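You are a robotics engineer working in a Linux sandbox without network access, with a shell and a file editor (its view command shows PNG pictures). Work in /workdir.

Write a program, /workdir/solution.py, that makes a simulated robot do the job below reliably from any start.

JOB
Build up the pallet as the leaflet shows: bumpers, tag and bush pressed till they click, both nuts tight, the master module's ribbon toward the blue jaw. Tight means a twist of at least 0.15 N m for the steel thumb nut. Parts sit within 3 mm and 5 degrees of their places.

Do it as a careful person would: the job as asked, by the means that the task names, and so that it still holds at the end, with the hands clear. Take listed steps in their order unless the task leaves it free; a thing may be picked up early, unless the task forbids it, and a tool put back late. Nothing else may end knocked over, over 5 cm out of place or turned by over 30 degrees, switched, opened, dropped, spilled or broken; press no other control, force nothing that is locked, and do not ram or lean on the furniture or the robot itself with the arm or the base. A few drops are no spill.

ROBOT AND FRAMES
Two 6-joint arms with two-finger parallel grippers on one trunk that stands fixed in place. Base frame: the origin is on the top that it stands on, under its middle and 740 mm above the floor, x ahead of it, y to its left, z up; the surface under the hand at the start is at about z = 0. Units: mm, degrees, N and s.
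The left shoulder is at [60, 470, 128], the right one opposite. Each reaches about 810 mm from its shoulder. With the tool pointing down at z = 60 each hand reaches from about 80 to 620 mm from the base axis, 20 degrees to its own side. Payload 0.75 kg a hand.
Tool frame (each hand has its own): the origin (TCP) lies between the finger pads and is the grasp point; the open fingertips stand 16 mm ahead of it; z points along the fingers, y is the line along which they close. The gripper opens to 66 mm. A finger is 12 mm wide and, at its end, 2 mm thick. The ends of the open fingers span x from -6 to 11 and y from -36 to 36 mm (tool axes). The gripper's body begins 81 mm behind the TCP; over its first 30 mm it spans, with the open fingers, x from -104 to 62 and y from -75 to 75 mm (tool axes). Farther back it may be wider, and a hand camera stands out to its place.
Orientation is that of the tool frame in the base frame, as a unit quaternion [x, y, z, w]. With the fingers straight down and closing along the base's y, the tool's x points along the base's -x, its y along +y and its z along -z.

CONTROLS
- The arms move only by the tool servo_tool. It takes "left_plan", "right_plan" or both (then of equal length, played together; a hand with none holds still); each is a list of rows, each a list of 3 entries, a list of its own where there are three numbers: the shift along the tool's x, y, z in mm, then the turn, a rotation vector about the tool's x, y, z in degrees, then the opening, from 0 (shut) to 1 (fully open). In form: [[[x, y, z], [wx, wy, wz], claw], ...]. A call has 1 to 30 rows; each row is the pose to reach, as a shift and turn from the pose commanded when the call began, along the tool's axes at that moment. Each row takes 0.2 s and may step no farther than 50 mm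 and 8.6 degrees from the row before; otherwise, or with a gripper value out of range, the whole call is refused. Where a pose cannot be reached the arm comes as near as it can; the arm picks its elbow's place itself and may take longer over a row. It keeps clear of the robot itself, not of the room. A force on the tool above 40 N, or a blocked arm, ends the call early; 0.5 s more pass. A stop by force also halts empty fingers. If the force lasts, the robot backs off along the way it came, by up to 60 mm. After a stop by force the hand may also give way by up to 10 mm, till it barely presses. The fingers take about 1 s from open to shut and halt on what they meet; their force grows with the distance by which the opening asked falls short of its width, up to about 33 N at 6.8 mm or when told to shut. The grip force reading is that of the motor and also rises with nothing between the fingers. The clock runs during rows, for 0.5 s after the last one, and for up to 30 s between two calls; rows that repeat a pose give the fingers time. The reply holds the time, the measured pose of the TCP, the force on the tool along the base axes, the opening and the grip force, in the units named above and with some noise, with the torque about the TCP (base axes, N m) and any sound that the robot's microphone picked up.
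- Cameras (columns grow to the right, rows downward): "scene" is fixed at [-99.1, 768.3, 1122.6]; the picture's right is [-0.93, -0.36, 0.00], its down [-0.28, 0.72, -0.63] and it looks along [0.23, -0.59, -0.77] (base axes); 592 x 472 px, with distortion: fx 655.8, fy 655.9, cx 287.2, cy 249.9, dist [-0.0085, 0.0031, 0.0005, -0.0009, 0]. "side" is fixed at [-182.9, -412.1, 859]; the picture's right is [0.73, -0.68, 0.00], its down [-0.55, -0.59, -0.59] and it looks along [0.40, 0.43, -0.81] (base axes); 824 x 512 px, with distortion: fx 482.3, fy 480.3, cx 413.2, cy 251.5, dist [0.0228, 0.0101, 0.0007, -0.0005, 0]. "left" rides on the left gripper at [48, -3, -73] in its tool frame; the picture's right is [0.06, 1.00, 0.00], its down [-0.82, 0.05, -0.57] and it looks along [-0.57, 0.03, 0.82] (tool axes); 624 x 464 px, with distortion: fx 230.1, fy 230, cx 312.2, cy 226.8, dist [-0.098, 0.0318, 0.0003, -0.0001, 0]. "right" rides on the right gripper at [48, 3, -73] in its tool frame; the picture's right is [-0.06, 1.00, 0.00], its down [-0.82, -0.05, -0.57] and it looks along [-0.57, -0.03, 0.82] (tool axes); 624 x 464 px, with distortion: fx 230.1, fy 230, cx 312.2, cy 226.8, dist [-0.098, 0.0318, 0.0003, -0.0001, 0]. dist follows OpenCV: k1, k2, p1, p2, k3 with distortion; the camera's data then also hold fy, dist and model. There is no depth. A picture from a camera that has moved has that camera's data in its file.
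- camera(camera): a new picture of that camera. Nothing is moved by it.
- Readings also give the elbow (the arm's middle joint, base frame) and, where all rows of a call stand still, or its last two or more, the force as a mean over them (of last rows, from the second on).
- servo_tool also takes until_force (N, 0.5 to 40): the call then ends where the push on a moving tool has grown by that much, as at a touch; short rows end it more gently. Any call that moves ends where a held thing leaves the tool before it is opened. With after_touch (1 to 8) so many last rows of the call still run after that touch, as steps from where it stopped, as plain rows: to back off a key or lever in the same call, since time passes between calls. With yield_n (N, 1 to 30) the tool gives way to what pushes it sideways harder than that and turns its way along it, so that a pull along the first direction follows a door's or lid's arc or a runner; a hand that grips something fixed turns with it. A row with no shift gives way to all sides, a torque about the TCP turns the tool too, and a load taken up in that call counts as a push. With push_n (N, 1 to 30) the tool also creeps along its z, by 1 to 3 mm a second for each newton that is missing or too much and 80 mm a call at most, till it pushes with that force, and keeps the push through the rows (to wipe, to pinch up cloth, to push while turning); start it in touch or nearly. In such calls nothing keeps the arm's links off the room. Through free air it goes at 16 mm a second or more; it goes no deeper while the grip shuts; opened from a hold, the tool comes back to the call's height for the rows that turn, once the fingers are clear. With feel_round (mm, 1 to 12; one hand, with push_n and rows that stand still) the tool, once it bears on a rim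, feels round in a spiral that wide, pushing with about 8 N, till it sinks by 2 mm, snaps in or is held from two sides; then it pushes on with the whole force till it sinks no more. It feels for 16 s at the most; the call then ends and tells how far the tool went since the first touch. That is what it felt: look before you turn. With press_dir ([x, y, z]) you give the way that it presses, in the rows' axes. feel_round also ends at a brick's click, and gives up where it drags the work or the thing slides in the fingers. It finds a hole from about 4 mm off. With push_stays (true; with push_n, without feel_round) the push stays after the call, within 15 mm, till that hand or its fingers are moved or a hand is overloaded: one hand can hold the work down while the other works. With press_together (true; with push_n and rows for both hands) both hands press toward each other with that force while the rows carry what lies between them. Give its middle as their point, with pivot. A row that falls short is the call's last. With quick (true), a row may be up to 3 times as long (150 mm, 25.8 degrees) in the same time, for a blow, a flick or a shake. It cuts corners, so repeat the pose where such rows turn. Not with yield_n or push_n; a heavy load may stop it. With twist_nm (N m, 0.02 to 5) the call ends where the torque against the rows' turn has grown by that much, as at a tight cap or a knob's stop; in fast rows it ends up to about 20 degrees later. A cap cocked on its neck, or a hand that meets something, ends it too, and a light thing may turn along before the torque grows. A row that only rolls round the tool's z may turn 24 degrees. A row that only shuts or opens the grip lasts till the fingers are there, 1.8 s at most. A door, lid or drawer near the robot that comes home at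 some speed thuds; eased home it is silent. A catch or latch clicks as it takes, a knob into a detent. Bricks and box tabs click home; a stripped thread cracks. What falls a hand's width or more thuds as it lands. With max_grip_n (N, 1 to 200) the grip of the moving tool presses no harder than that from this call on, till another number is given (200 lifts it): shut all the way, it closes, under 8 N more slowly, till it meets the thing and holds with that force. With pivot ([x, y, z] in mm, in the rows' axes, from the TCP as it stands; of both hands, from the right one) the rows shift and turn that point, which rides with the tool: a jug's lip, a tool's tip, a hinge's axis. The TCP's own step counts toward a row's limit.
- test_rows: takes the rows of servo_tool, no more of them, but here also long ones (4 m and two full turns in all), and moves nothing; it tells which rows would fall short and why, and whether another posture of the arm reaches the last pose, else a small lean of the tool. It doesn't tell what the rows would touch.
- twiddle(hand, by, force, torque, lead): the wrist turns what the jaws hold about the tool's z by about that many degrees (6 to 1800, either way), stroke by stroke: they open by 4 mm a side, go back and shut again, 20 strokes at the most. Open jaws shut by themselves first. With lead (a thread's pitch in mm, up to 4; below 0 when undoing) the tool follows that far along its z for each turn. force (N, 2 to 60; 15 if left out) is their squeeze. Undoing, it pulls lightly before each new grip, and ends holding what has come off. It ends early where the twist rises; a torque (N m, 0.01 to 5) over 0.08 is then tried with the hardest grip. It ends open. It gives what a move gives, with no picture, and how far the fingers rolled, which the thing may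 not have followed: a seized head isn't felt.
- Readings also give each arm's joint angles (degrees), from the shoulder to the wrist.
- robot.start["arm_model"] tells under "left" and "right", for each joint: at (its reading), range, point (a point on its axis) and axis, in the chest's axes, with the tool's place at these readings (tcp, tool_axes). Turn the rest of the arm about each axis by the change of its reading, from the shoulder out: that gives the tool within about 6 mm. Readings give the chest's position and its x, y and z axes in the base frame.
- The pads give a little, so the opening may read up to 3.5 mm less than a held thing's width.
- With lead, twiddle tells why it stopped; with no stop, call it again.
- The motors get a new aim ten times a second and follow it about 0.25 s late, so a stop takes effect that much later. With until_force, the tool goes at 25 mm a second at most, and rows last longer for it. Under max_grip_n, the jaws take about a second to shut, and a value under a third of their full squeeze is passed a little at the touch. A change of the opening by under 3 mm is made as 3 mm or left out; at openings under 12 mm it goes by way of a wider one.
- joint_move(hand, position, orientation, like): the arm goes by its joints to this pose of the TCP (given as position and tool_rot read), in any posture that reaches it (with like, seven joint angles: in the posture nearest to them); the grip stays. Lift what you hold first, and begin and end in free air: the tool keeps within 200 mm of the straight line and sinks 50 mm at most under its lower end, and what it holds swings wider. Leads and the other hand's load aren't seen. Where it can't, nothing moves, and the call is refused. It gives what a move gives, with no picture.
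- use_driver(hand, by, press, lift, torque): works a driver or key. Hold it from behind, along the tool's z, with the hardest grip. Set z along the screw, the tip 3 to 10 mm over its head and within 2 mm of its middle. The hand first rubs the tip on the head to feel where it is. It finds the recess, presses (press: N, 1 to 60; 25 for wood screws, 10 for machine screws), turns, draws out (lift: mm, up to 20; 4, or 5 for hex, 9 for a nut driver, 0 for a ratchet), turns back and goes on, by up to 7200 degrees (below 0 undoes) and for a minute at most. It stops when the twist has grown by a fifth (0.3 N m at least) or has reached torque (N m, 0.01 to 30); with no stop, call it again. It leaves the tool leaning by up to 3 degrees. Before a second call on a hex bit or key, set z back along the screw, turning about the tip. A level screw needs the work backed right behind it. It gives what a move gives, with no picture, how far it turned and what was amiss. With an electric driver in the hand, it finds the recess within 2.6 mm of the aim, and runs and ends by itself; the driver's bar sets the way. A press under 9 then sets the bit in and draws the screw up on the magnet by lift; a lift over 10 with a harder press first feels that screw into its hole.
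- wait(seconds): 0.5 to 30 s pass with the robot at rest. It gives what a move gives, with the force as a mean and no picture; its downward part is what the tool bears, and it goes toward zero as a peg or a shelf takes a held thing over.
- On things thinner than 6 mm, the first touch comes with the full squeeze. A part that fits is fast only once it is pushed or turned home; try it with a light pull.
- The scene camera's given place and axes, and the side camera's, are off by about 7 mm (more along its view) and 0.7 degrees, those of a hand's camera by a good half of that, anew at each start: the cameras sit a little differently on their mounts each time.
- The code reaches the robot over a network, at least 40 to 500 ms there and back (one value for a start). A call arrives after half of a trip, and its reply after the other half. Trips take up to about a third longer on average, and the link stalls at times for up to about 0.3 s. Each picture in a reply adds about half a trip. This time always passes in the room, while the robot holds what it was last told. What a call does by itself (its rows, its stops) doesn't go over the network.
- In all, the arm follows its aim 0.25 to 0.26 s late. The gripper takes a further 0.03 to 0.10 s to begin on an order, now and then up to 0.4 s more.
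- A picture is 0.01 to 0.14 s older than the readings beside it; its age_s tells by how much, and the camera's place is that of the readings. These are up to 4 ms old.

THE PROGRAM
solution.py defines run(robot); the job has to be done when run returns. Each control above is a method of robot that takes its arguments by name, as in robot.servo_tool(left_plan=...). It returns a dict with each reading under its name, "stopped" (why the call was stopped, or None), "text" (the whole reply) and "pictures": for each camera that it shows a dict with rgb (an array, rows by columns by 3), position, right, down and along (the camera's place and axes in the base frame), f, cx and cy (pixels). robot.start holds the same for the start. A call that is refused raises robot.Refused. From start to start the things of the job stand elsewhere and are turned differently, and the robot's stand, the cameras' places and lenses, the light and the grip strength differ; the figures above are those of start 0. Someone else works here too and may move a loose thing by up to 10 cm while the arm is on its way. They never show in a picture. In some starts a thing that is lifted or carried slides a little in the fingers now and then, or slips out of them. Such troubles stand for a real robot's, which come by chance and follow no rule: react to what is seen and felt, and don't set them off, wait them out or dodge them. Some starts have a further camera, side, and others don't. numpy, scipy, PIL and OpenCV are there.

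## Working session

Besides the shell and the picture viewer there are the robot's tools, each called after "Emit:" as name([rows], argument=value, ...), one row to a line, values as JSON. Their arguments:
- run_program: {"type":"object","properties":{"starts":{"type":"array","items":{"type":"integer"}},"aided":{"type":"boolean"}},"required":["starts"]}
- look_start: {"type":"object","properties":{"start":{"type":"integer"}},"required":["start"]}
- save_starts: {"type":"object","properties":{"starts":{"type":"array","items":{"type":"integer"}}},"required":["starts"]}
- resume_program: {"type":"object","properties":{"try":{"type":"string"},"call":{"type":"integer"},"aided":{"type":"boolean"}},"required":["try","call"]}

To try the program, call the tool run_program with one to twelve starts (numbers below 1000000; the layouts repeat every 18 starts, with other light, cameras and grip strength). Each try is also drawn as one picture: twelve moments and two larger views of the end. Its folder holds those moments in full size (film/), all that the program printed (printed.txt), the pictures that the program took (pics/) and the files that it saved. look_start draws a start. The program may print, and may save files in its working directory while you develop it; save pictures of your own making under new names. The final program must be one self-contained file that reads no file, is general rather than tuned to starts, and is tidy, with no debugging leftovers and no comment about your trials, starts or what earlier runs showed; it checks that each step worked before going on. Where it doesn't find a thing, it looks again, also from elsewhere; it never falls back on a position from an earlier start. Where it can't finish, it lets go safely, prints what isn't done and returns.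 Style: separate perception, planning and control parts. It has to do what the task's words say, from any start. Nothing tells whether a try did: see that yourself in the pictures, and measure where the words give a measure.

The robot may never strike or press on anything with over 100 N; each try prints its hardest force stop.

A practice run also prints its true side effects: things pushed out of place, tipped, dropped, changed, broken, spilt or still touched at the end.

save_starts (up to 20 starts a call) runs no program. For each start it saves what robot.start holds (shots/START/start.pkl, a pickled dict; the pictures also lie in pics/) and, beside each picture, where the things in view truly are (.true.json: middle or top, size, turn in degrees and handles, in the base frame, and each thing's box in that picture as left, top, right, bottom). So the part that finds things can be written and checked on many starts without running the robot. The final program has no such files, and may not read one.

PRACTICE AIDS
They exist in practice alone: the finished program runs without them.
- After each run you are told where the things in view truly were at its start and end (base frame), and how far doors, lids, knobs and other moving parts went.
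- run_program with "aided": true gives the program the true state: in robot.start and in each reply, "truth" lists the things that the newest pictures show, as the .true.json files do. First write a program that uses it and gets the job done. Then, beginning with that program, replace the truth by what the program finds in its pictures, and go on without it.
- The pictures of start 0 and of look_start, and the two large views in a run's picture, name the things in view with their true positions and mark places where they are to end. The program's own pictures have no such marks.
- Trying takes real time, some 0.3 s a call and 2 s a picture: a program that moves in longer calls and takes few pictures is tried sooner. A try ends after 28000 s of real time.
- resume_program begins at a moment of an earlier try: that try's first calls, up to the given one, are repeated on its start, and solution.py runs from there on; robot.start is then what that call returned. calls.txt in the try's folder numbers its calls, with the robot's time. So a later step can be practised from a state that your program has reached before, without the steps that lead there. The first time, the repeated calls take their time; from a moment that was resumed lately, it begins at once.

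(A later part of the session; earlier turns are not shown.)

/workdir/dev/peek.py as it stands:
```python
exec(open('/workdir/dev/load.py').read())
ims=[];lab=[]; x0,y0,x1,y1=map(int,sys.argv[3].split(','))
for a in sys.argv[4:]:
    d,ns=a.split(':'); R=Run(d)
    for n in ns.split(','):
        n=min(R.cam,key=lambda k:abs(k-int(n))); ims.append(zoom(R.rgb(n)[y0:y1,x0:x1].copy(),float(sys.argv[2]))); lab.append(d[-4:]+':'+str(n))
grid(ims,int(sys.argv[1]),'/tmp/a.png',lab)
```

```bash
cd /workdir; awk '$1>=440 && $1<=641' runs/052_start168/trace.txt | grep -vE "^[0-9]+   low" | cut -c1-110; awk '$1>=440 && $1<=500' runs/052_start168/trace.txt | grep -E "  low" | cut -c1-60 | awk '{printf "%s%s", $0, (NR%2? "  ||  ":"\n")}'; python3 dev/peek.py 3 2 200,90,424,300 052_start168:440,442,446
```

```text
440 again spacer pillar 0.63 69 [-0.9 1.3 1.4 -0.8 -0.9 -0.0]
442 again spacer pillar 0.72 88 [0.2 -0.0 -3.9 -0.3 0.0 0.0]
445 closed 16.60 [0.4 -0.1 0.1 -0.1 0.3 0.2]
448 held (0.62 0.65) 88 [0.8 -0.2 -1.1 -1.1 -2.9 -0.0]
451 still 0.61 0.62
487 seated pillar [-0.4 1.1 15.2]
493 still 0.40 0.62
493 held (0.62 0.63) 85 [1.5 -0.2 -1.6 -0.7 -5.1 -0.0]
493 pallet right 0.91 148 5.45
534 seated pillar [-0.3 0.4 7.3]
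541 still 0.62 0.62
541 pallet right 0.93 154 3.57
573 seated pillar [-0.3 -0.3 19.2]
579 still 0.62 0.62
579 pallet right 0.93 158 3.43
616 seated pillar [-0.1 1.1 12.6]
623 still 0.50 0.62
623 pallet right 0.90 153 5.47
637 seated pillar [-0.8 -0.1 2.0]
641 at seat ((0.83 57 [-0.2 0.2 2.8 -0.3 -1.5 0.0]) (0.88 63 [-0.5 0.2 4.5 -0.2 -2.2 -0.0]))
641 TRUTH [-4.9 3.2] (14.00 34.00) 0 -121.00
641 STATE
641 ===== left nest plate at (0, 0) [338.3 388.8 5.4] 10.04
443   low [-0.3 0.7 2.2 0.2] 0.00 6.33   ||  444   low [-0.4 0.3 -0.2 -0.2] 0.56 6.45 
451   low [1.0 1.4 11.8 -0.1] -0.01 -15.31   ||  452   low [-0.0 -0.7 7.2 0.0] -0.03 -17.34 
453   low [0.3 -0.1 7.4 -0.0] 0.66 -14.68   ||  454   low [0.2 0.1 6.2 0.0] 2.26 -13.39 
455   low [0.1 0.2 6.1 0.1] 2.66 -11.12   ||  456   low [0.0 0.6 5.2 0.0] 1.25 -9.86 
457   low [-0.0 0.6 3.5 0.0] 1.47 -9.05   ||  458   low [-0.3 0.8 1.0 0.2] 1.36 -9.14 
459   low [-0.5 0.9 -0.1 0.2] 1.24 -8.69   ||  459   low [-0.5 0.9 37.2 0.2] 1.24 -8.69 
460   low [-0.4 1.0 35.8 0.0] 1.36 -7.69   ||  461   low [-0.4 1.0 35.3 -0.0] 1.61 -5.83 
462   low [-0.3 1.2 34.9 -0.0] 2.79 -4.02   ||  463   low [-0.3 1.3 34.6 0.1] 2.22 -2.76 
464   low [-0.5 1.1 34.1 0.1] 2.01 -1.41   ||  465   low [-0.5 1.0 33.7 0.1] 3.28 0.14 
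466   low [-0.5 0.7 33.7 0.2] 1.15 1.51   ||  467   low [-0.2 1.0 31.6 -0.0] 5.19 1.83 
468   low [-0.2 0.9 31.3 -0.1] 2.89 1.92   ||  469   low [-0.2 0.8 31.2 -0.1] 1.46 3.37 
470   low [-0.2 0.7 31.1 -0.1] 2.78 5.53   ||  471   low [-0.4 1.0 30.8 -0.1] 4.57 6.83 
471   low [-0.4 1.0 30.8 -0.1] 4.57 6.83   ||  472   low [-0.4 0.9 29.4 -0.1] 6.70 7.44 
473   low [-0.4 0.9 28.9 0.1] 9.36 8.93   ||  474   low [-0.4 0.9 28.6 0.2] 8.13 9.44 
475   low [-0.4 0.9 28.3 0.2] 10.42 10.56   ||  476   low [-0.3 0.9 27.2 0.2] 9.27 9.74 
477   low [-0.3 0.7 26.8 -0.0] 6.52 10.18   ||  478   low [-0.3 0.8 26.5 -0.0] 6.94 11.87 
479   low [-0.4 1.1 26.0 -0.0] 9.46 13.37   ||  480   low [-0.4 1.1 25.6 -0.0] 8.48 13.74 
481   low [-0.5 1.1 25.3 -0.0] 9.43 14.69   ||  482   low [-0.5 0.8 24.1 -0.0] 9.50 14.26 
483   low [-0.5 0.7 23.8 -0.0] 9.27 14.71   ||  484   low [-0.4 0.9 23.2 -0.0] 9.71 14.89 
485   low [-0.3 0.9 23.0 -0.0] 8.88 15.33   ||  486   low [-0.3 0.7 22.6 -0.0] 10.36 15.99 
487   low [-0.4 1.1 21.2 0.1] 10.81 14.90   ||  493   low [-3.0 2.7 8.1 -0.9] 0.00 -17.06 
494   low [-0.2 1.2 6.6 -0.3] 0.09 -16.40   ||  495   low [0.2 0.0 5.7 0.1] 0.67 -14.75 
496   low [0.3 0.4 5.4 0.1] 2.57 -12.65   ||  497   low [0.2 0.5 5.3 0.0] 2.93 -10.53 
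498   low [0.2 0.4 5.3 0.1] 3.98 -8.48   ||  499   low [0.0 0.5 3.6 0.1] 2.35 -8.65 
500   low [-0.0 0.6 2.4 0.1] 1.60 -7.52   ||  
```

```bash
cd /workdir; ls; wc -l src/*.py; cat dev/final.sh; ls runs 2>/dev/null | tail -5
```

```text
__pycache__
dev
pics
runs
shots
solution.py
src
start0
   300 src/10_geometry.py
    50 src/20_models.py
   229 src/25_parts.py
   187 src/30_edges.py
   105 src/40_calibration.py
   305 src/45_views.py
   280 src/47_workplace.py
   292 src/50_planning.py
   187 src/60_arm.py
   330 src/70_hand.py
   290 src/80_builder.py
  2555 total
#!/bin/bash
cd /workdir; cat src/[0-8]*.py | grep -v '#dev$' > solution.py; python3 -c "import ast;ast.parse(open('solution.py').read())"
052_start178
052_start179
052_start180
052_start181
052_start182
```

```bash
cd /workdir; cat src/70_hand.py
```

```text
# ======================================================================================
# Control: what a hand does with parts
# ======================================================================================

class Setback(Exception):
    """Something went other than planned; what was under way has to be begun afresh."""


def raised(T, by):
    return pose((0, 0, by)) @ T


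def backed(tool, by):
    return tool @ pose((0, 0, -by))


class Hand:
    """Takes, carries, mounts and finishes parts, guided by its camera and by what it feels."""

    CLEARANCE = 18.0        # between what is carried and what it passes over
    STIFFNESS = 2.0         # of the arm against a push from below, N per mm
    FIRMEST = 38.5          # N as read, for pressing a part home; the robot stops at 40
    SWING = 160.0           # how far the wrist rolls either way in a stroke
    PITCH = 1.0             # of the studs' thread
    ON_STUD = 4.4           # how far short of being lowered in a nut stays on the stud's top
    TIGHT = 0.235           # N m as read, which includes the wrist's friction

    def __init__(self, arm, workplace):
        self.arm, self.workplace = arm, workplace
        self.held = None
        self.unloaded = 0.0     # what the arm reads as its bearing in free air

    # ---- moving

    def checked(self, done, goal=None):
        if self.held and self.arm.width < self.held.kind.width - 5:
            kind, self.held = self.held.kind, None
            self.workplace.upset.add(kind.name)
            raise Setback("the {} slipped out of the fingers".format(kind.name))
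        if not done and self.arm.reply["stopped"]:
            raise Setback("the arm was stopped by a force")
        if not done:
            self.workplace.refused.append((self.arm.side, self.arm.tool if goal is None else goal))
            raise Setback("the {} arm fell short of its goal".format(self.arm.side))

    def go(self, *goals, **options):
        self.checked(self.arm.move(*goals, **options), goals[-1])
        self.unloaded = self.arm.bearing()

    def travel(self, goal, opening=None):
        """Goes up, across and down, clear of all that lies on the way."""
        start, hanging, radius = self.arm.tool, TIP_Z, 55.0
        lean = max(tilt_of(start @ DOWN), tilt_of(goal @ DOWN))
        if self.held:
            size = self.held.kind.radius
            hanging = self.held.pose[2, 3] + 2 + size * np.sin(lean * RAD)
            radius = max(radius, size + 15)
        if lean > 15:
            hanging, radius = max(hanging, 30), 150.0
        way = [start, *(off_mast(T) for T in (start, goal) if norm(T[:2, 3]) < TURNING_ROOM), goal]
        level = hanging + self.CLEARANCE + max(self.workplace.top_along(a[:3, 3], b[:3, 3], radius)
                                               for a, b in zip(way, way[1:]))
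        way = [raised(T, max(level - T[2, 3], 0)) for T in way]
        if start[2, 3] < level - 4:
            self.go(way[0], speed=20, rest=0)
        self.go(*way[1:], speed=36, opening=opening)
        if level > goal[2, 3]:
            self.go(goal, speed=20)

    def load(self):
        return self.arm.bearing() - self.unloaded

    def miss(self, goal):
        """The shift and the turn about the upright from the goal to the held part, or to
        the tool if none is held."""
        here = self.arm.tool @ self.held.pose if self.held else self.arm.tool
        return here[:3, 3] - goal[:3, 3], yaw_of(here @ inverse(goal))

    def lower(self, goal, most, stride=2.5, patience=3, gate=None):
        """Steps down to the goal, steering towards it and pressing with about `most` newtons
        at most; ends at a click, too. It passes the height `gate` only when well in line.
        Returns how far above the goal it ended."""
        sounds, steered, wound = len(self.arm.sounds), np.zeros(3), np.zeros(3)
        leeway = np.abs(np.r_[self.miss(goal)[0][:2], self.miss(goal)[1]]) + 5
        for _ in range(30):
            (x, y, height), spin = self.miss(goal)
            spare = most - self.load()
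            patience -= spare < 1.5
            trace("  low", np.r_[x, y, height, spin], self.load(), self.arm.tool[2, 3] - self.arm.calibration.tool(self.arm.side, self.arm.aim)[2, 3], self.arm.sounds[sounds:])  #dev
            if height < 0.4 or patience < 0 or self.clicked(sounds):
                break
            down = min(stride, height + 0.6, max(spare / self.STIFFNESS, -1))
            if gate is not None and height > gate and np.hypot(x, y) > 1.5:
                down = min(down, max(height - gate - 2, 0))
            steer = np.clip(steered - (x, y, spin), -leeway, leeway) - steered
            if self.load() > 3.5:       # in touch, steering only winds up the arm's springs
                steer = np.clip(wound + steer, -2.5, 2.5) - wound
                wound += steer
            steered += steer
            self.checked(self.arm.nudge((*steer[:2], -down), steer[2]))
        return self.miss(goal)[0][2]

    def settle(self, goal):
        """Brings the tool close to a goal in free air."""
        self.go(goal, speed=5)
        for _ in range(4):
            shift = self.miss(goal)[0]
            trace("  centre", shift)  #dev
            if norm(shift * (1, 1, 0.5)) < 1.0:
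                break
            self.checked(self.arm.nudge(-shift))

    def ease(self):
        """Nearly stops pressing down, without pulling."""
        for _ in range(3):
            if self.load() < 5:
                break
            self.arm.nudge((0, 0, (self.load() - 3) / (1.1 * self.STIFFNESS)))

    def clicked(self, since):
        """Whether a part was heard to snap in, and not to pop out again."""
        heard = " ".join(self.arm.sounds[since:])
        return heard.rfind("snap") > heard.rfind("pop")

    # ---- taking and letting go

    def confirm(self, transfer, just_seen=False):
        part = transfer.part
        if not self.workplace.see_again(self.arm.look(), part, just_seen):
            self.workplace.loose.remove(part)
            self.workplace.refused.append((self.arm.side, transfer.grasp))
            raise Setback("the {} isn't where it was seen".format(part.kind.name))

    def pick(self, transfer):
        part, kind = transfer.part, transfer.kind
        opening = min(kind.width + PICK_GAP, FULL_OPENING)
        self.travel(backed(transfer.grasp, 60), opening)
        self.confirm(transfer)
        self.go(backed(transfer.grasp, min(part.top + TIP_Z + 8 - transfer.grasp[2, 3], 35)))
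        self.confirm(transfer, just_seen=True)
        for _ in range(4):
            self.go(backed(transfer.grasp, 3), speed=10)
            if -2.8 < self.lower(raised(transfer.grasp, 0.6), 6, patience=0) < 1.4:
                break
        self.arm.set_opening(0)
        trace("closed", self.arm.width, twist_between(transfer.grasp, self.arm.tool))  #dev
        self.workplace.loose.remove(part)
        if not -4.5 < self.arm.width - kind.width < 2:
            self.workplace.upset.add(kind.name)
            self.arm.set_opening(opening)
            raise Setback("the fingers didn't close on the {}".format(kind.name))
        meant = inverse(transfer.grasp) @ transfer.source
        if not part.toppled:
            meant = inverse(grasp_on(kind, np.eye(4), transfer.grip, transfer.lean))
        self.held = Held(kind, meant, self.arm.tool, transfer.source)

    def let_go(self):
        kind, self.held = self.held.kind, None
        self.ease()
        self.arm.set_opening(min(kind.width + RELEASE_GAP, FULL_OPENING))
        self.go(raised(self.arm.tool, kind.height + 18), speed=12)

    def holding_at(self, goal, height=0.0):
        """The tool's pose that puts the held part at this height over the goal."""
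        return raised(goal, height) @ inverse(self.held.pose)

    def set_down(self, spot):
        kind = self.held.kind
        self.travel(self.holding_at(spot, 25))
        self.workplace.see_held(self.arm.look(), self.held)
        self.go(self.holding_at(spot, 9), speed=8)
        self.lower(raised(spot, 3), 10, patience=1)
        self.lower(raised(spot, -15), 5, patience=0)
        placed = self.arm.tool @ self.held.pose
        if tilt_of(spot) < 5 and tilt_of(self.held.origin) < 30:
            placed = flat_pose(*placed[:2, 3], min(placed[2, 3], spot[2, 3] + 2), yaw_of(placed))
            self.workplace.loose.append(Part(kind, placed, variances(1, 1, 1, 1, 1, 1), 1.0))
        self.let_go()

    # ---- mounting

    def look_at(self, step):
        """Measures the held part, the pallet and the step's seat in one picture."""
        view, workplace, in_hand = self.arm.look(), self.workplace, []
        if self.held:
            if not workplace.see_held(view, self.held):
                raise Setback("the {} doesn't lie right in the fingers".format(step.kind.name))
            in_hand = [(self.held.kind.shape, view.tool @ self.held.pose)]
        if not workplace.see_pallet(view, in_hand):
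            raise Setback("the pallet isn't where it was seen")
        if step.host:
            workplace.see_host(view, step, in_hand)
        return view

    def insert(self, step, seat_turn):
        """Brings the held part onto its guides and down to its seat."""
        def seat(offset=(0, 0)):
            return (pose(error + (*offset, 0)) @ self.workplace.seat(step)
                    @ flat_pose(0, 0, 0, seat_turn))

        def touch(offset, start=4):
            for _ in range(3):
                self.go(self.holding_at(seat(offset), entry + start + 7), speed=12)
                self.go(self.holding_at(seat(offset), entry + start), speed=5)
                self.look_at(step)
                if norm(self.miss(seat(offset))[0][:2]) < 5:
                    break
            return self.lower(raised(seat(offset), entry - 4), 7, patience=2, gate=4)

        def back_off():
            self.ease()
            self.go(raised(self.arm.tool, entry + 8 - self.miss(seat())[0][2]), speed=8)

        entry, error, stalls = step.entry - step.seat[2, 3], np.zeros(3), []
        self.travel(self.holding_at(seat(), entry + 22))
        self.workplace.calibration.loosen(0, self.arm.side)
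        view = self.look_at(step)
        if step.finish == "screw":
            # The camera is unsure how far off a knurled nut is; a touch on the stud's top tells.
            sight = view.camera[:3, 3] - carry(view.tool @ self.held.pose, (0, 0, step.kind.face))
            error = sight / sight[2] * (touch(5 * view.tool[:2, 1], 7) - self.ON_STUD)
            trace("felt", error)  #dev
            back_off()
        while len(stalls) < 9:
            offset = likeliest_offset(stalls)
            short = touch(offset)
            stalls.append(self.miss(seat())[0][:2])
            if step.finish == "screw":
                if self.start_thread(raised(seat(), entry - 4)):
                    return
            elif short < 2.3 and self.push_home(step, seat(offset)):
                return
            back_off()
        raise Setback("the {} doesn't go in".format(step))

    def push_home(self, step, seat):
        """Pushes a part along its guides; tells whether it went down to its seat."""
        clicks = step.finish == "click"
        short = self.lower(raised(seat, -6), 18 if clicks else 6, 4.0, 1) - 6
        if short > 2.2:
            short = self.lower(raised(seat, -6), 18 if clicks else 11, 2.0, 4) - 6
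        trace("seated", step.kind.name[-6:], self.miss(seat)[0])  #dev
        return short < 3.0

    def start_thread(self, goal):
        """Gives a nut a first turn if it has sunk onto its stud; tells whether it stayed down."""
        (x, y, short), _ = self.miss(goal)
        trace("seated", "mb nut", self.miss(goal)[0])  #dev
        if short < self.ON_STUD - 0.9 and np.hypot(x, y) < 3.5:
            self.arm.roll(min(self.SWING - self.arm.rolled, 60), pace=10, twist_nm=0.1)
            trace("rolled", self.miss(goal)[0])  #dev
            return self.miss(goal)[0][2] < short + 1.0
        self.ease()
        self.arm.roll(-10)
        return False

    def hover(self, step, turn_by):
        """Goes over a mounted part as if it had just been let go."""
        kind, seat = step.kind, self.workplace.seat(step) @ flat_pose(0, 0, 0, turn_by)
        self.travel(raised(grasp_on(kind, seat, 0), kind.height + 18), FULL_OPENING)

    def press(self, step, turn_by):
        """Presses on the top of a part with both fingertips."""
        def top(height):
            seat = self.workplace.seat(step) @ flat_pose(0, 0, 0, turn_by)
            return seat @ pose((TIP_X, 0, step.kind.height + TIP_Z + height)) @ DOWN

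        self.travel(top(22), step.kind.width - 5)
        self.look_at(step)
        self.go(top(6), speed=5)
        sounds = len(self.arm.sounds)
        self.lower(top(-8), 6, patience=0, gate=9)
        for _ in range(20):
            spare = self.FIRMEST - norm(self.arm.force)
            if spare < 2 or self.clicked(sounds) or self.miss(top(-4))[0][2] < 0:
                break
            self.checked(self.arm.nudge((0, 0, -min(3, spare / self.STIFFNESS))))
            trace("  press", self.miss(top(0))[0], self.load(), self.arm.reply.get("heard"))  #dev
        trace("pushed", self.miss(top(0))[0], self.arm.bearing(), self.arm.reply.get("heard"))  #dev
        above = raised(self.arm.tool, 28)
        self.go(above, speed=12)
        self.go(above, opening=step.kind.width + RELEASE_GAP)

    def screw(self, step):
        """Turns a nut down stroke by stroke till it stops, then slowly with a fresh grip;
        tells whether it took the twist that makes it tight."""
        arm, kind = self.arm, step.kind
        height, twist, stopped = step.entry - step.seat[2, 3] - 1.5, 0.0, False

        def grip(above=0.0):
            middle = self.workplace.seat(step)[:3, 3]
            middle[2] += max(height, 0) + kind.hold + 0.5 + TIP_Z + above
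            return hand_pose(middle, arm.chain.heading(middle) + self.SWING)

        self.travel(grip(25), kind.width + RELEASE_GAP)
        self.look_at(step)
        for _ in range(16):
            self.settle(grip())
            arm.set_opening(0)
            if arm.width < kind.width - 6:
                break
            start = arm.rolled
            if stopped:
                twist = self.twist_slowly()
                stopped = twist > self.TIGHT / 2
            else:
                stopped = not arm.roll(self.SWING - start, pace=12, twist_nm=0.08)
            height -= self.PITCH * (arm.rolled - start) / 360
            trace("stroke", stopped, arm.rolled - start, twist, arm.width, height, self.miss(grip())[0])  #dev
            arm.set_opening(kind.width + RELEASE_GAP)
            if twist > self.TIGHT:
                break
            arm.roll(-self.SWING - arm.rolled)
            self.look_at(step)
        arm.set_opening(kind.width + RELEASE_GAP)
        self.go(raised(arm.tool, 30), speed=12)
        return twist > self.TIGHT

    def twist_slowly(self):
        """Rolls on in small steps, over the knurls if need be; returns the twist reached."""
        twists, width = [0.0, 0.0], self.arm.width
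        for _ in range(11):
            self.arm.roll(3, pace=3)
            twists = sorted(twists + [self.arm.torque[2]])[-2:]
            trace("twist", self.arm.torque[2], self.arm.width)  #dev
            if np.mean(twists) > 1.2 * self.TIGHT or self.arm.width < width - 1.5:
                break
        return float(np.mean(twists))
```

```bash
cd /workdir; cat src/80_builder.py; cat src/60_arm.py
```

```text
# ======================================================================================
# The job
# ======================================================================================

SIDES = {"left": 1, "right": -1}


class DeadEnd(Exception):
    """The job can't go on."""


class Builder:
    """Finds its bearings, then does the leaflet's stages one after the other."""

    SWEEP = ((320, 0), (215, 0), (185, 14))     # x and lean of views that cover the table's depth
    SPARE_MOVES = 20    # within one stage, for searching and for trying again

    def __init__(self, robot):
        start = robot.start
        chest = np.array(start["chest position"], float)
        chains = {side: Chain(start["arm_model"][side], chest) for side in SIDES}
        mounts = {}
        for side in SIDES:
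            rotation = Rotation.from_quat(start[side + "_tool_rot"]).as_matrix()
            tool = pose(start[side + "_position"], rotation)
            mounts[side] = inverse(tool) @ Picture(start["pictures"][side]).given
        self.calibration = Calibration(chains, mounts)
        self.workplace = Workplace(self.calibration)
        self.planner = Planner(self.workplace, chains)
        self.sounds = []
        self.earlier_sounds = 0     # how many were heard before the last part was mounted
        self.hands = {side: Hand(Arm(robot, side, chains[side], self.calibration, self.sounds),
                                 self.workplace) for side in SIDES}
        self.troubles = (Setback, robot.Refused)
        self.out = set(SIDES)       # the hands that aren't parked
        self.stages = leaflet()
        self.done = set()

    # ---- the two hands

    def park(self, side):
        hand = self.hands[side]
        hand.travel(hand_pose((280, 430 * SIDES[side], 170), 0))
        self.out.discard(side)

    def hand(self, side):
        """A hand, with the other one out of its way."""
        for other in self.out - {side}:
            self.park(other)
        self.out.add(side)
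        return self.hands[side]

    def view_from(self, side, goal):
        hand = self.hand(side)
        hand.travel(goal, FULL_OPENING)
        return hand.arm.look()

    # ---- finding the pallet and the parts

    def overviews(self):
        for x in (260, 200, 320):
            for y in (40, -40, 150, -150):
                yield self.view_from("left" if y > 0 else "right", hand_pose((x, y, 200), 0))

    def locate_pallet(self, first_views):
        for view in itertools.chain(first_views, self.overviews()):
            fit = find_pallet(view, self.workplace.base_shape)
            if fit:
                return fit.placed
        raise DeadEnd("the pallet isn't to be seen")

    def regain_pallet(self):
        if not any(self.workplace.find_pallet_anew(view) for view in self.overviews()):
            raise DeadEnd("the pallet isn't to be seen")

    def calibrate(self, side):
        """Looks at the pallet from several sides, to learn where the hand truly is."""
        chain, centre = self.hands[side].arm.chain, self.workplace.pallet[:3, 3]
        heading = chain.heading(centre)
        out, across, up = turn((0, 0, heading)).T
        centre = centre - out * max(chain.span(centre) - 500, 0)
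        shape, seen, missed = self.workplace.base_shape, [], []
        for reach, height, roll, lean in ((10, 150, 0, 0 * out), (-60, 130, 0, -20 * across),
                                          (0, 110, 90, 18 * out), (10, 100, -90, -18 * out),
                                          (-20, 100, 150 * SIDES[side], 5 * across)):
            view = self.view_from(side, hand_pose(centre + reach * out + height * up,
                                                  heading + roll, lean))
            found = seen and view.sight_pallet(shape) or view.seek_pallet(shape)
            (seen if found else missed).append(view)
        seen += [view for view in missed if seen and view.sight_pallet(shape)]
        trace("calibrated", side, len(seen), self.calibration._own(side), self.calibration.values[-3:])  #dev
        if len(seen) < 3:
            raise DeadEnd("the {} hand doesn't see the pallet".format(side))
        return seen

    def survey(self, side):
        """Notes the parts that lie on one side of the pallet."""
        y, found = self.workplace.pallet[1, 3] + 300 * SIDES[side], []
        for x, lean in self.SWEEP:
            view = self.view_from(side, hand_pose((x, y, 170), 0, (0, lean, 0)))
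            found += self.workplace.see_parts(view, KINDS)
        if found:
            x, y, _ = np.median([part.position for part in found], axis=0)
            self.workplace.see_parts(self.view_from(side, hand_pose((x + 15, y, 130), 0)), KINDS)

    def get_bearings(self, start):
        views = [hand.arm.view_in(start) for hand in self.hands.values()]
        for view in views:
            view.sight_fingers()
        self.calibration.expect_pallet(self.locate_pallet(views))
        views = []
        for side in SIDES:
            views += self.calibrate(side)
            self.survey(side)
        self.workplace.see_table(views)
        self.workplace.homes = list(self.workplace.loose)
        trace("loose", [(p.kind.name[-6:], p.position, p.support) for p in self.workplace.loose])  #dev

    def search_views(self):
        """Views from where the hands are, then from all over the table."""
        for side in list(self.out):
            x, y, _ = self.hands[side].arm.tool[:3, 3]
            for yaw in (0, 70 * SIDES[side]):
                yield self.view_from(side, off_mast(hand_pose((x, y, 140), yaw)))
        for height, yaw in ((150, 0), (110, 25)):
            for y in (300, 150, 450, 0, -150, -300, -450):
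                for x, lean in self.SWEEP:
                    yield self.view_from("left" if y >= 0 else "right",
                                         hand_pose((x, y, height), yaw, (0, lean, 0)))

    def search(self, kind):
        """Looks for one more part of this kind: at first among the upright ones, if there is
        no reason to think that it has toppled."""
        workplace, examined = self.workplace, []
        known, upset = len(workplace.parts_of(kind)), kind.name in workplace.upset
        for view in self.search_views():
            if kind is PLATE:
                workplace.see_plate(view)
            elif not upset:
                workplace.see_parts(view, [kind])
            for place in workplace.suspects(view, kind) if upset and kind.falls else ():
                if all(norm(place - old) > 12 for old in examined):
                    examined.append(place)
                    if self.examine(kind, place):
                        break
            if len(workplace.parts_of(kind)) > known:
                return
        views = self.views_of(workplace.pallet[:3, 3])
        for view in views:
            workplace.see_pallet(view)
        workplace.see_on_pallet(views, kind)
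        workplace.upset.add(kind.name)
        if upset and len(workplace.parts_of(kind)) == known:
            raise DeadEnd("a {} is missing".format(kind.name))

    def views_of(self, place):
        side, tools = self.planner.outlooks(place)
        return [self.view_from(side, tool) for tool in tools]

    def examine(self, kind, place):
        """Looks at a place from three sides; tells whether a part of this kind lies there."""
        views = self.views_of(place)
        part = self.workplace.identify(views, kind, place) if len(views) > 1 else None
        if part:
            self.workplace.loose.append(part)
        return bool(part)

    # ---- building

    def mount(self, hand, transfer):
        step, self.earlier_sounds = transfer.step, len(self.sounds)
        hand.insert(step, transfer.seat_turn)
        hand.let_go()
        self.inspect(hand, step, 6.0 if step.finish == "screw" else 0.0)
        if step.finish is None or step.finish == "click" and hand.clicked(self.earlier_sounds):
            self.done.add(step)

    def finish(self, step):
        """Presses a mounted part till it clicks, or tightens it, as its step asks."""
        side, turn_by = self.planner.stance(step)
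        trace("=====", side, "finish", step)  #dev
        hand = self.hand(side)
        if step.finish == "click" and not hand.clicked(self.earlier_sounds):
            hand.press(step, turn_by)
        elif step.finish != "screw":
            hand.hover(step, turn_by)
        elif not hand.screw(step):
            self.inspect(hand, step, 3.0)
            raise Setback("the {} isn't tight".format(step))
        self.inspect(hand, step)
        if step.finish == "click" and not hand.clicked(self.earlier_sounds):
            raise Setback("the {} doesn't click".format(step))
        self.done.add(step)

    def seat_views(self, hand, step):
        """A view of a step's seat from where the hand is, then from other sides."""
        yield hand.look_at(step)
        side, tools = self.planner.outlooks(self.workplace.seat(step)[:3, 3])
        for tool in tools:
            hand = self.hand(side)
            hand.travel(tool, FULL_OPENING)
            yield hand.look_at(step)

    def inspect(self, hand, step, height=0.0):
        """Checks that a step's part sits in its place, or at this height over it."""
        workplace = self.workplace
        workplace.mounted.setdefault(step, inverse(workplace.pallet) @ workplace.seat(step))
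        sightings = (workplace.see_at_seat(view, step, height)
                     for view in self.seat_views(hand, step))
        part = next(filter(None, sightings), None)
        checkpoint("truth", hand, step)  #dev
        if part:
            off = twist_between(workplace.seat(step), part.pose)
            if norm(off[:2]) < 2.5 and (step.finish == "screw" or off[2] < 3.5 and not part.askew):
                workplace.mount(step, part.pose)
                return
            workplace.loose.append(part)
        del workplace.mounted[step]
        workplace.upset.add(step.kind.name)
        raise Setback("the {} doesn't sit in its place".format(step))

    def advance(self, steps):
        """Finishes one of these steps, or mounts its part, or brings a part within reach."""
        self.put_back()
        if not self.workplace.pallet_known:
            self.regain_pallet()
        for step in steps:
            if step in self.workplace.mounted:
                return self.finish(step)
        kind = steps[0].kind
        if len(self.workplace.parts_of(kind)) < len(steps):
            return self.search(kind)
        transfer = self.planner.next_transfer(steps)
        if transfer is None:
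            self.workplace.loose.remove(self.workplace.parts_of(kind)[0])
            raise Setback("no hand gets at the {}".format(kind.name))
        trace("=====", transfer.side, transfer.step or ("relay", transfer.spot[:2, 3]), transfer.part.position, transfer.cost)  #dev
        hand = self.hand(transfer.side)
        hand.pick(transfer)
        if transfer.step:
            self.mount(hand, transfer)
        else:
            hand.set_down(transfer.spot)

    def put_back(self):
        """Returns a part that is still held to where it was taken from."""
        for hand in self.hands.values():
            if hand.held:
                self.workplace.upset.add(hand.held.kind.name)
                hand.set_down(hand.held.origin)

    def build(self):
        for stage in self.stages:
            for _ in range(self.SPARE_MOVES + 3 * len(stage)):
                steps = [step for step in stage if step not in self.done]
                if not steps:
                    break
                checkpoint("state", self)  #dev
                try:
                    self.advance(steps)
                except self.troubles as trouble:
                    print("Trying again:", trouble)
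            if not self.done.issuperset(stage):
                raise DeadEnd("too many setbacks")

    def withdraw(self):
        """Lets go of what is held and takes the hands out of the way."""
        for _ in range(3):
            try:
                self.put_back()
                for side in list(self.out):
                    self.park(side)
                return
            except self.troubles as trouble:
                print("While withdrawing:", trouble)


def run(robot):
    builder = Builder(robot)
    try:
        builder.get_bearings(robot.start)
        builder.build()
    except (DeadEnd, Setback, robot.Refused) as reason:
        print("Giving up:", reason)
    finally:
        builder.withdraw()
    left = [str(step) for stage in builder.stages for step in stage if step not in builder.done]
    print("Not done: " + ", ".join(left) if left else "The pallet is built up.")


# ======================================================================================
# Control: one arm
# ======================================================================================

class Arm:
    """Moves the tool to true poses. Each joint trails its aim by an amount that depends on
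    the way it last went, so the aim is set joint by joint, with that play taken up."""

    ROW_MM, ROW_DEG = 46.0, 8.0

    def __init__(self, robot, side, chain, calibration, sounds):
        self.robot, self.side, self.chain, self.calibration = robot, side, chain, calibration
        self.sounds = sounds        # all that the robot has heard
        self.opening = FULL_OPENING
        self.read(robot.start)
        self.aim = self.angles.copy()
        self.bias = np.zeros(6)

    # ---- readings

    def read(self, reply):
        side = self.side
        self.reply = reply
        told = np.array(reply[side + "_joint angles"], float)[Chain.JOINTS]
        T, J = self.chain.forward(told)
        rotation = Rotation.from_quat(reply[side + "_tool_rot"]).as_matrix()
        miss = np.r_[reply[side + "_position"] - T[:3, 3], turn_vector(rotation @ T[:3, :3].T)]
        weight = np.array([1, 1, 1, 1.5, 1.5, 1.5])[:, None]
        self.angles = told + np.linalg.solve(J.T @ (weight * J) + 2 * np.eye(6),
                                             (weight * J).T @ miss)
        self.width = float(reply[side + "_gripper_width"])
        self.force = np.array(reply[side + "_wrist_force"], float)
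        self.torque = np.array(reply[side + "_torque"], float)
        return reply

    def listen(self, reply):
        if reply.get("heard"):
            self.sounds.append(str(reply["heard"]))

    def view_in(self, reply):
        return View(Picture(reply["pictures"][self.side]), self.calibration, self.side,
                    self.angles, self.width)

    def look(self):
        reply = self.robot.camera(camera=self.side)
        self.robot.note(angles=self.angles, width=self.width, side=self.side, cal=self.calibration.values.copy())  #dev
        self.listen(reply)
        return self.view_in(reply)

    @property
    def tool(self):
        return self.calibration.tool(self.side, self.angles)

    def angles_for(self, goal, near):
        """The readings at which the tool is truly at the goal."""
        offsets = self.calibration.offsets(self.side, near)
        true = self.chain.solve(goal, near + offsets)
        return true - self.calibration.offsets(self.side, true - offsets)

    # ---- the joints' play

    def play(self, angles):
        """How far each joint stands from its aim when it rises, and when it falls."""
        shoulder, elbow = -self.chain.forward(angles)[1][2, 1:3] / RAD / 300
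        rising = np.array([-0.18, 0.12 * shoulder - 0.15, -0.1, -0.18, -0.3, -0.25])
        falling = np.array([0.15, 1.58 * shoulder + 0.1, 0.9 * elbow, 0.2, 0.25, 0.2])
        return rising + self.bias, falling + self.bias

    def learn_play(self, before):
        rising, falling = self.play(self.angles)
        lag, went = self.angles - self.aim, self.angles - before
        edge = np.where(went > 0, rising, falling)
        moved = np.abs(went) > (0.1, 0.25, 0.25, 0.4, 0.4, 0.4)
        self.bias += 0.7 * np.where(moved, lag - edge, lag - np.clip(lag, rising, falling))

    def resync(self):
        """After the robot has changed its aim by itself."""
        self.bias[:] = 0
        self.aim = self.angles - np.mean(self.play(self.angles), axis=0)

    # ---- moving

    def servo(self, twists, aim, **options):
        """Plays rows that end at the given joint aim; tells whether nothing stopped them."""
        claw = float(np.clip(self.opening / FULL_OPENING, 0, 1))
        rows = [[t[:3].tolist(), t[3:].tolist(), claw] for t in twists]
        reply = self.read(self.robot.servo_tool(**{self.side + "_plan": rows}, **options))
        self.aim = aim
        self.listen(reply)
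        if reply["stopped"] or any("out of reach" in key for key in reply):
            self.resync()
            return False
        return True

    def send(self, aims):
        """Plays a list of joint aims as rows."""
        steps, last = [], self.aim
        for aim in aims:
            step = twist_between(self.chain.place(last), self.chain.place(aim))
            count = int(max(norm(step[:3]) / self.ROW_MM, norm(step[3:]) / self.ROW_DEG)) + 1
            steps += [last + (aim - last) * (k + 1) / count for k in range(count)]
            last = aim
        for first in range(0, len(steps), 30):
            origin = self.chain.place(self.aim)
            twists = [twist_between(origin, self.chain.place(aim))
                      for aim in steps[first:first + 30]]
            if not self.servo(twists, steps[first:first + 30][-1]):
                return False
        return True

    def aims_along(self, path, ignore):
        """Aims that lead the joints through a list of readings; the first takes up play."""
        aims, here, aim = [], self.angles, self.aim
        for angles in path:
            change = angles - here
            going = np.abs(change) > ignore
            lag = np.where(change > 0, *self.play(angles))
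            if not aims:
                aims.append(np.where(going, here - lag, aim))
            here = np.where(going, angles, here)
            aim = np.where(going, angles - lag, aim)
            aims.append(aim)
        return aims

    def path_to(self, goals, speed):
        """Readings along straight lines through the goals, with the wrist kept in range."""
        path, start, angles = [], self.tool, self.angles
        for goal in goals:
            ends = []
            for T in (start, goal):
                yaw = yaw_of(T @ DOWN)
                lean = turn_vector(T[:3, :3] @ hand_pose((0, 0, 0), yaw)[:3, :3].T)
                ends.append(np.r_[T[:3, 3], lean, wrap(yaw - self.chain.heading(T[:3, 3]))])
            change = twist_between(start, goal)
            count = int(max(norm(change[:3]) / speed, norm(change[3:]) / 6.0,
                            abs(ends[1][6] - ends[0][6]) / 7.0)) + 1
            for k in range(count):
                mix = ends[0] + (ends[1] - ends[0]) * (k + 1) / count
                T = hand_pose(mix[:3], mix[6] + self.chain.heading(mix[:3]))
                angles = self.angles_for(pose(mix[:3], turn(mix[3:6]) @ T[:3, :3]), angles)
                path.append(angles)
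            start = goal
        return path

    def move(self, *goals, speed=30.0, opening=None, rest=1):
        """Goes through the goals in free air; tells whether nothing stopped the arm."""
        if opening is not None:
            self.opening = opening
        path = self.path_to(goals, speed)
        before = path[-2] if len(path) > 1 else self.angles
        aims = self.aims_along(path, (0.02, 0.04, 0.04, 0.1, 0.1, 0.1))
        done = self.send(aims + aims[-1:] * rest)
        if done:
            self.learn_play(before)
        return done

    def nudge(self, shift, spin=0.0):
        """Adds a small shift and turn about the upright, both in base axes, to the aim."""
        J = self.chain.forward(self.angles + self.calibration.offsets(self.side, self.angles))[1]
        change = np.linalg.solve(J, np.r_[shift, 0, 0, spin])
        aim = self.aim + change
        reversed_aim = self.angles + change - np.where(change > 0, *self.play(self.angles))
        if np.sign(change[0]) * (reversed_aim[0] - aim[0]) > 0 and abs(change[0]) > 0.06:
            aim[0] = reversed_aim[0]
        return self.send([aim])

    @property
    def rolled(self):
        """How far the wrist is rolled about the tool's z, which points down."""
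        return self.chain.roll_sign * self.angles[5]

    def roll(self, by, pace=22.0, **options):
        shares = np.linspace(0, 1, int(abs(by) / pace) + 2)[1:]
        return self.servo(np.outer(shares, (0, 0, 0, 0, 0, by)),
                          self.aim + (0, 0, 0, 0, 0, self.chain.roll_sign * by), **options)

    def set_opening(self, opening):
        self.opening = opening
        return self.send([self.aim])

    def bearing(self):
        """The upward force on the tool, as the shoulder's torque tells it."""
        wrist = carry(self.tool, self.chain.wrist) - self.chain.shoulder
        outward = wrist[:2] / norm(wrist[:2])
        return self.force[2] - self.force[:2] @ outward * wrist[2] / norm(wrist[:2])
```

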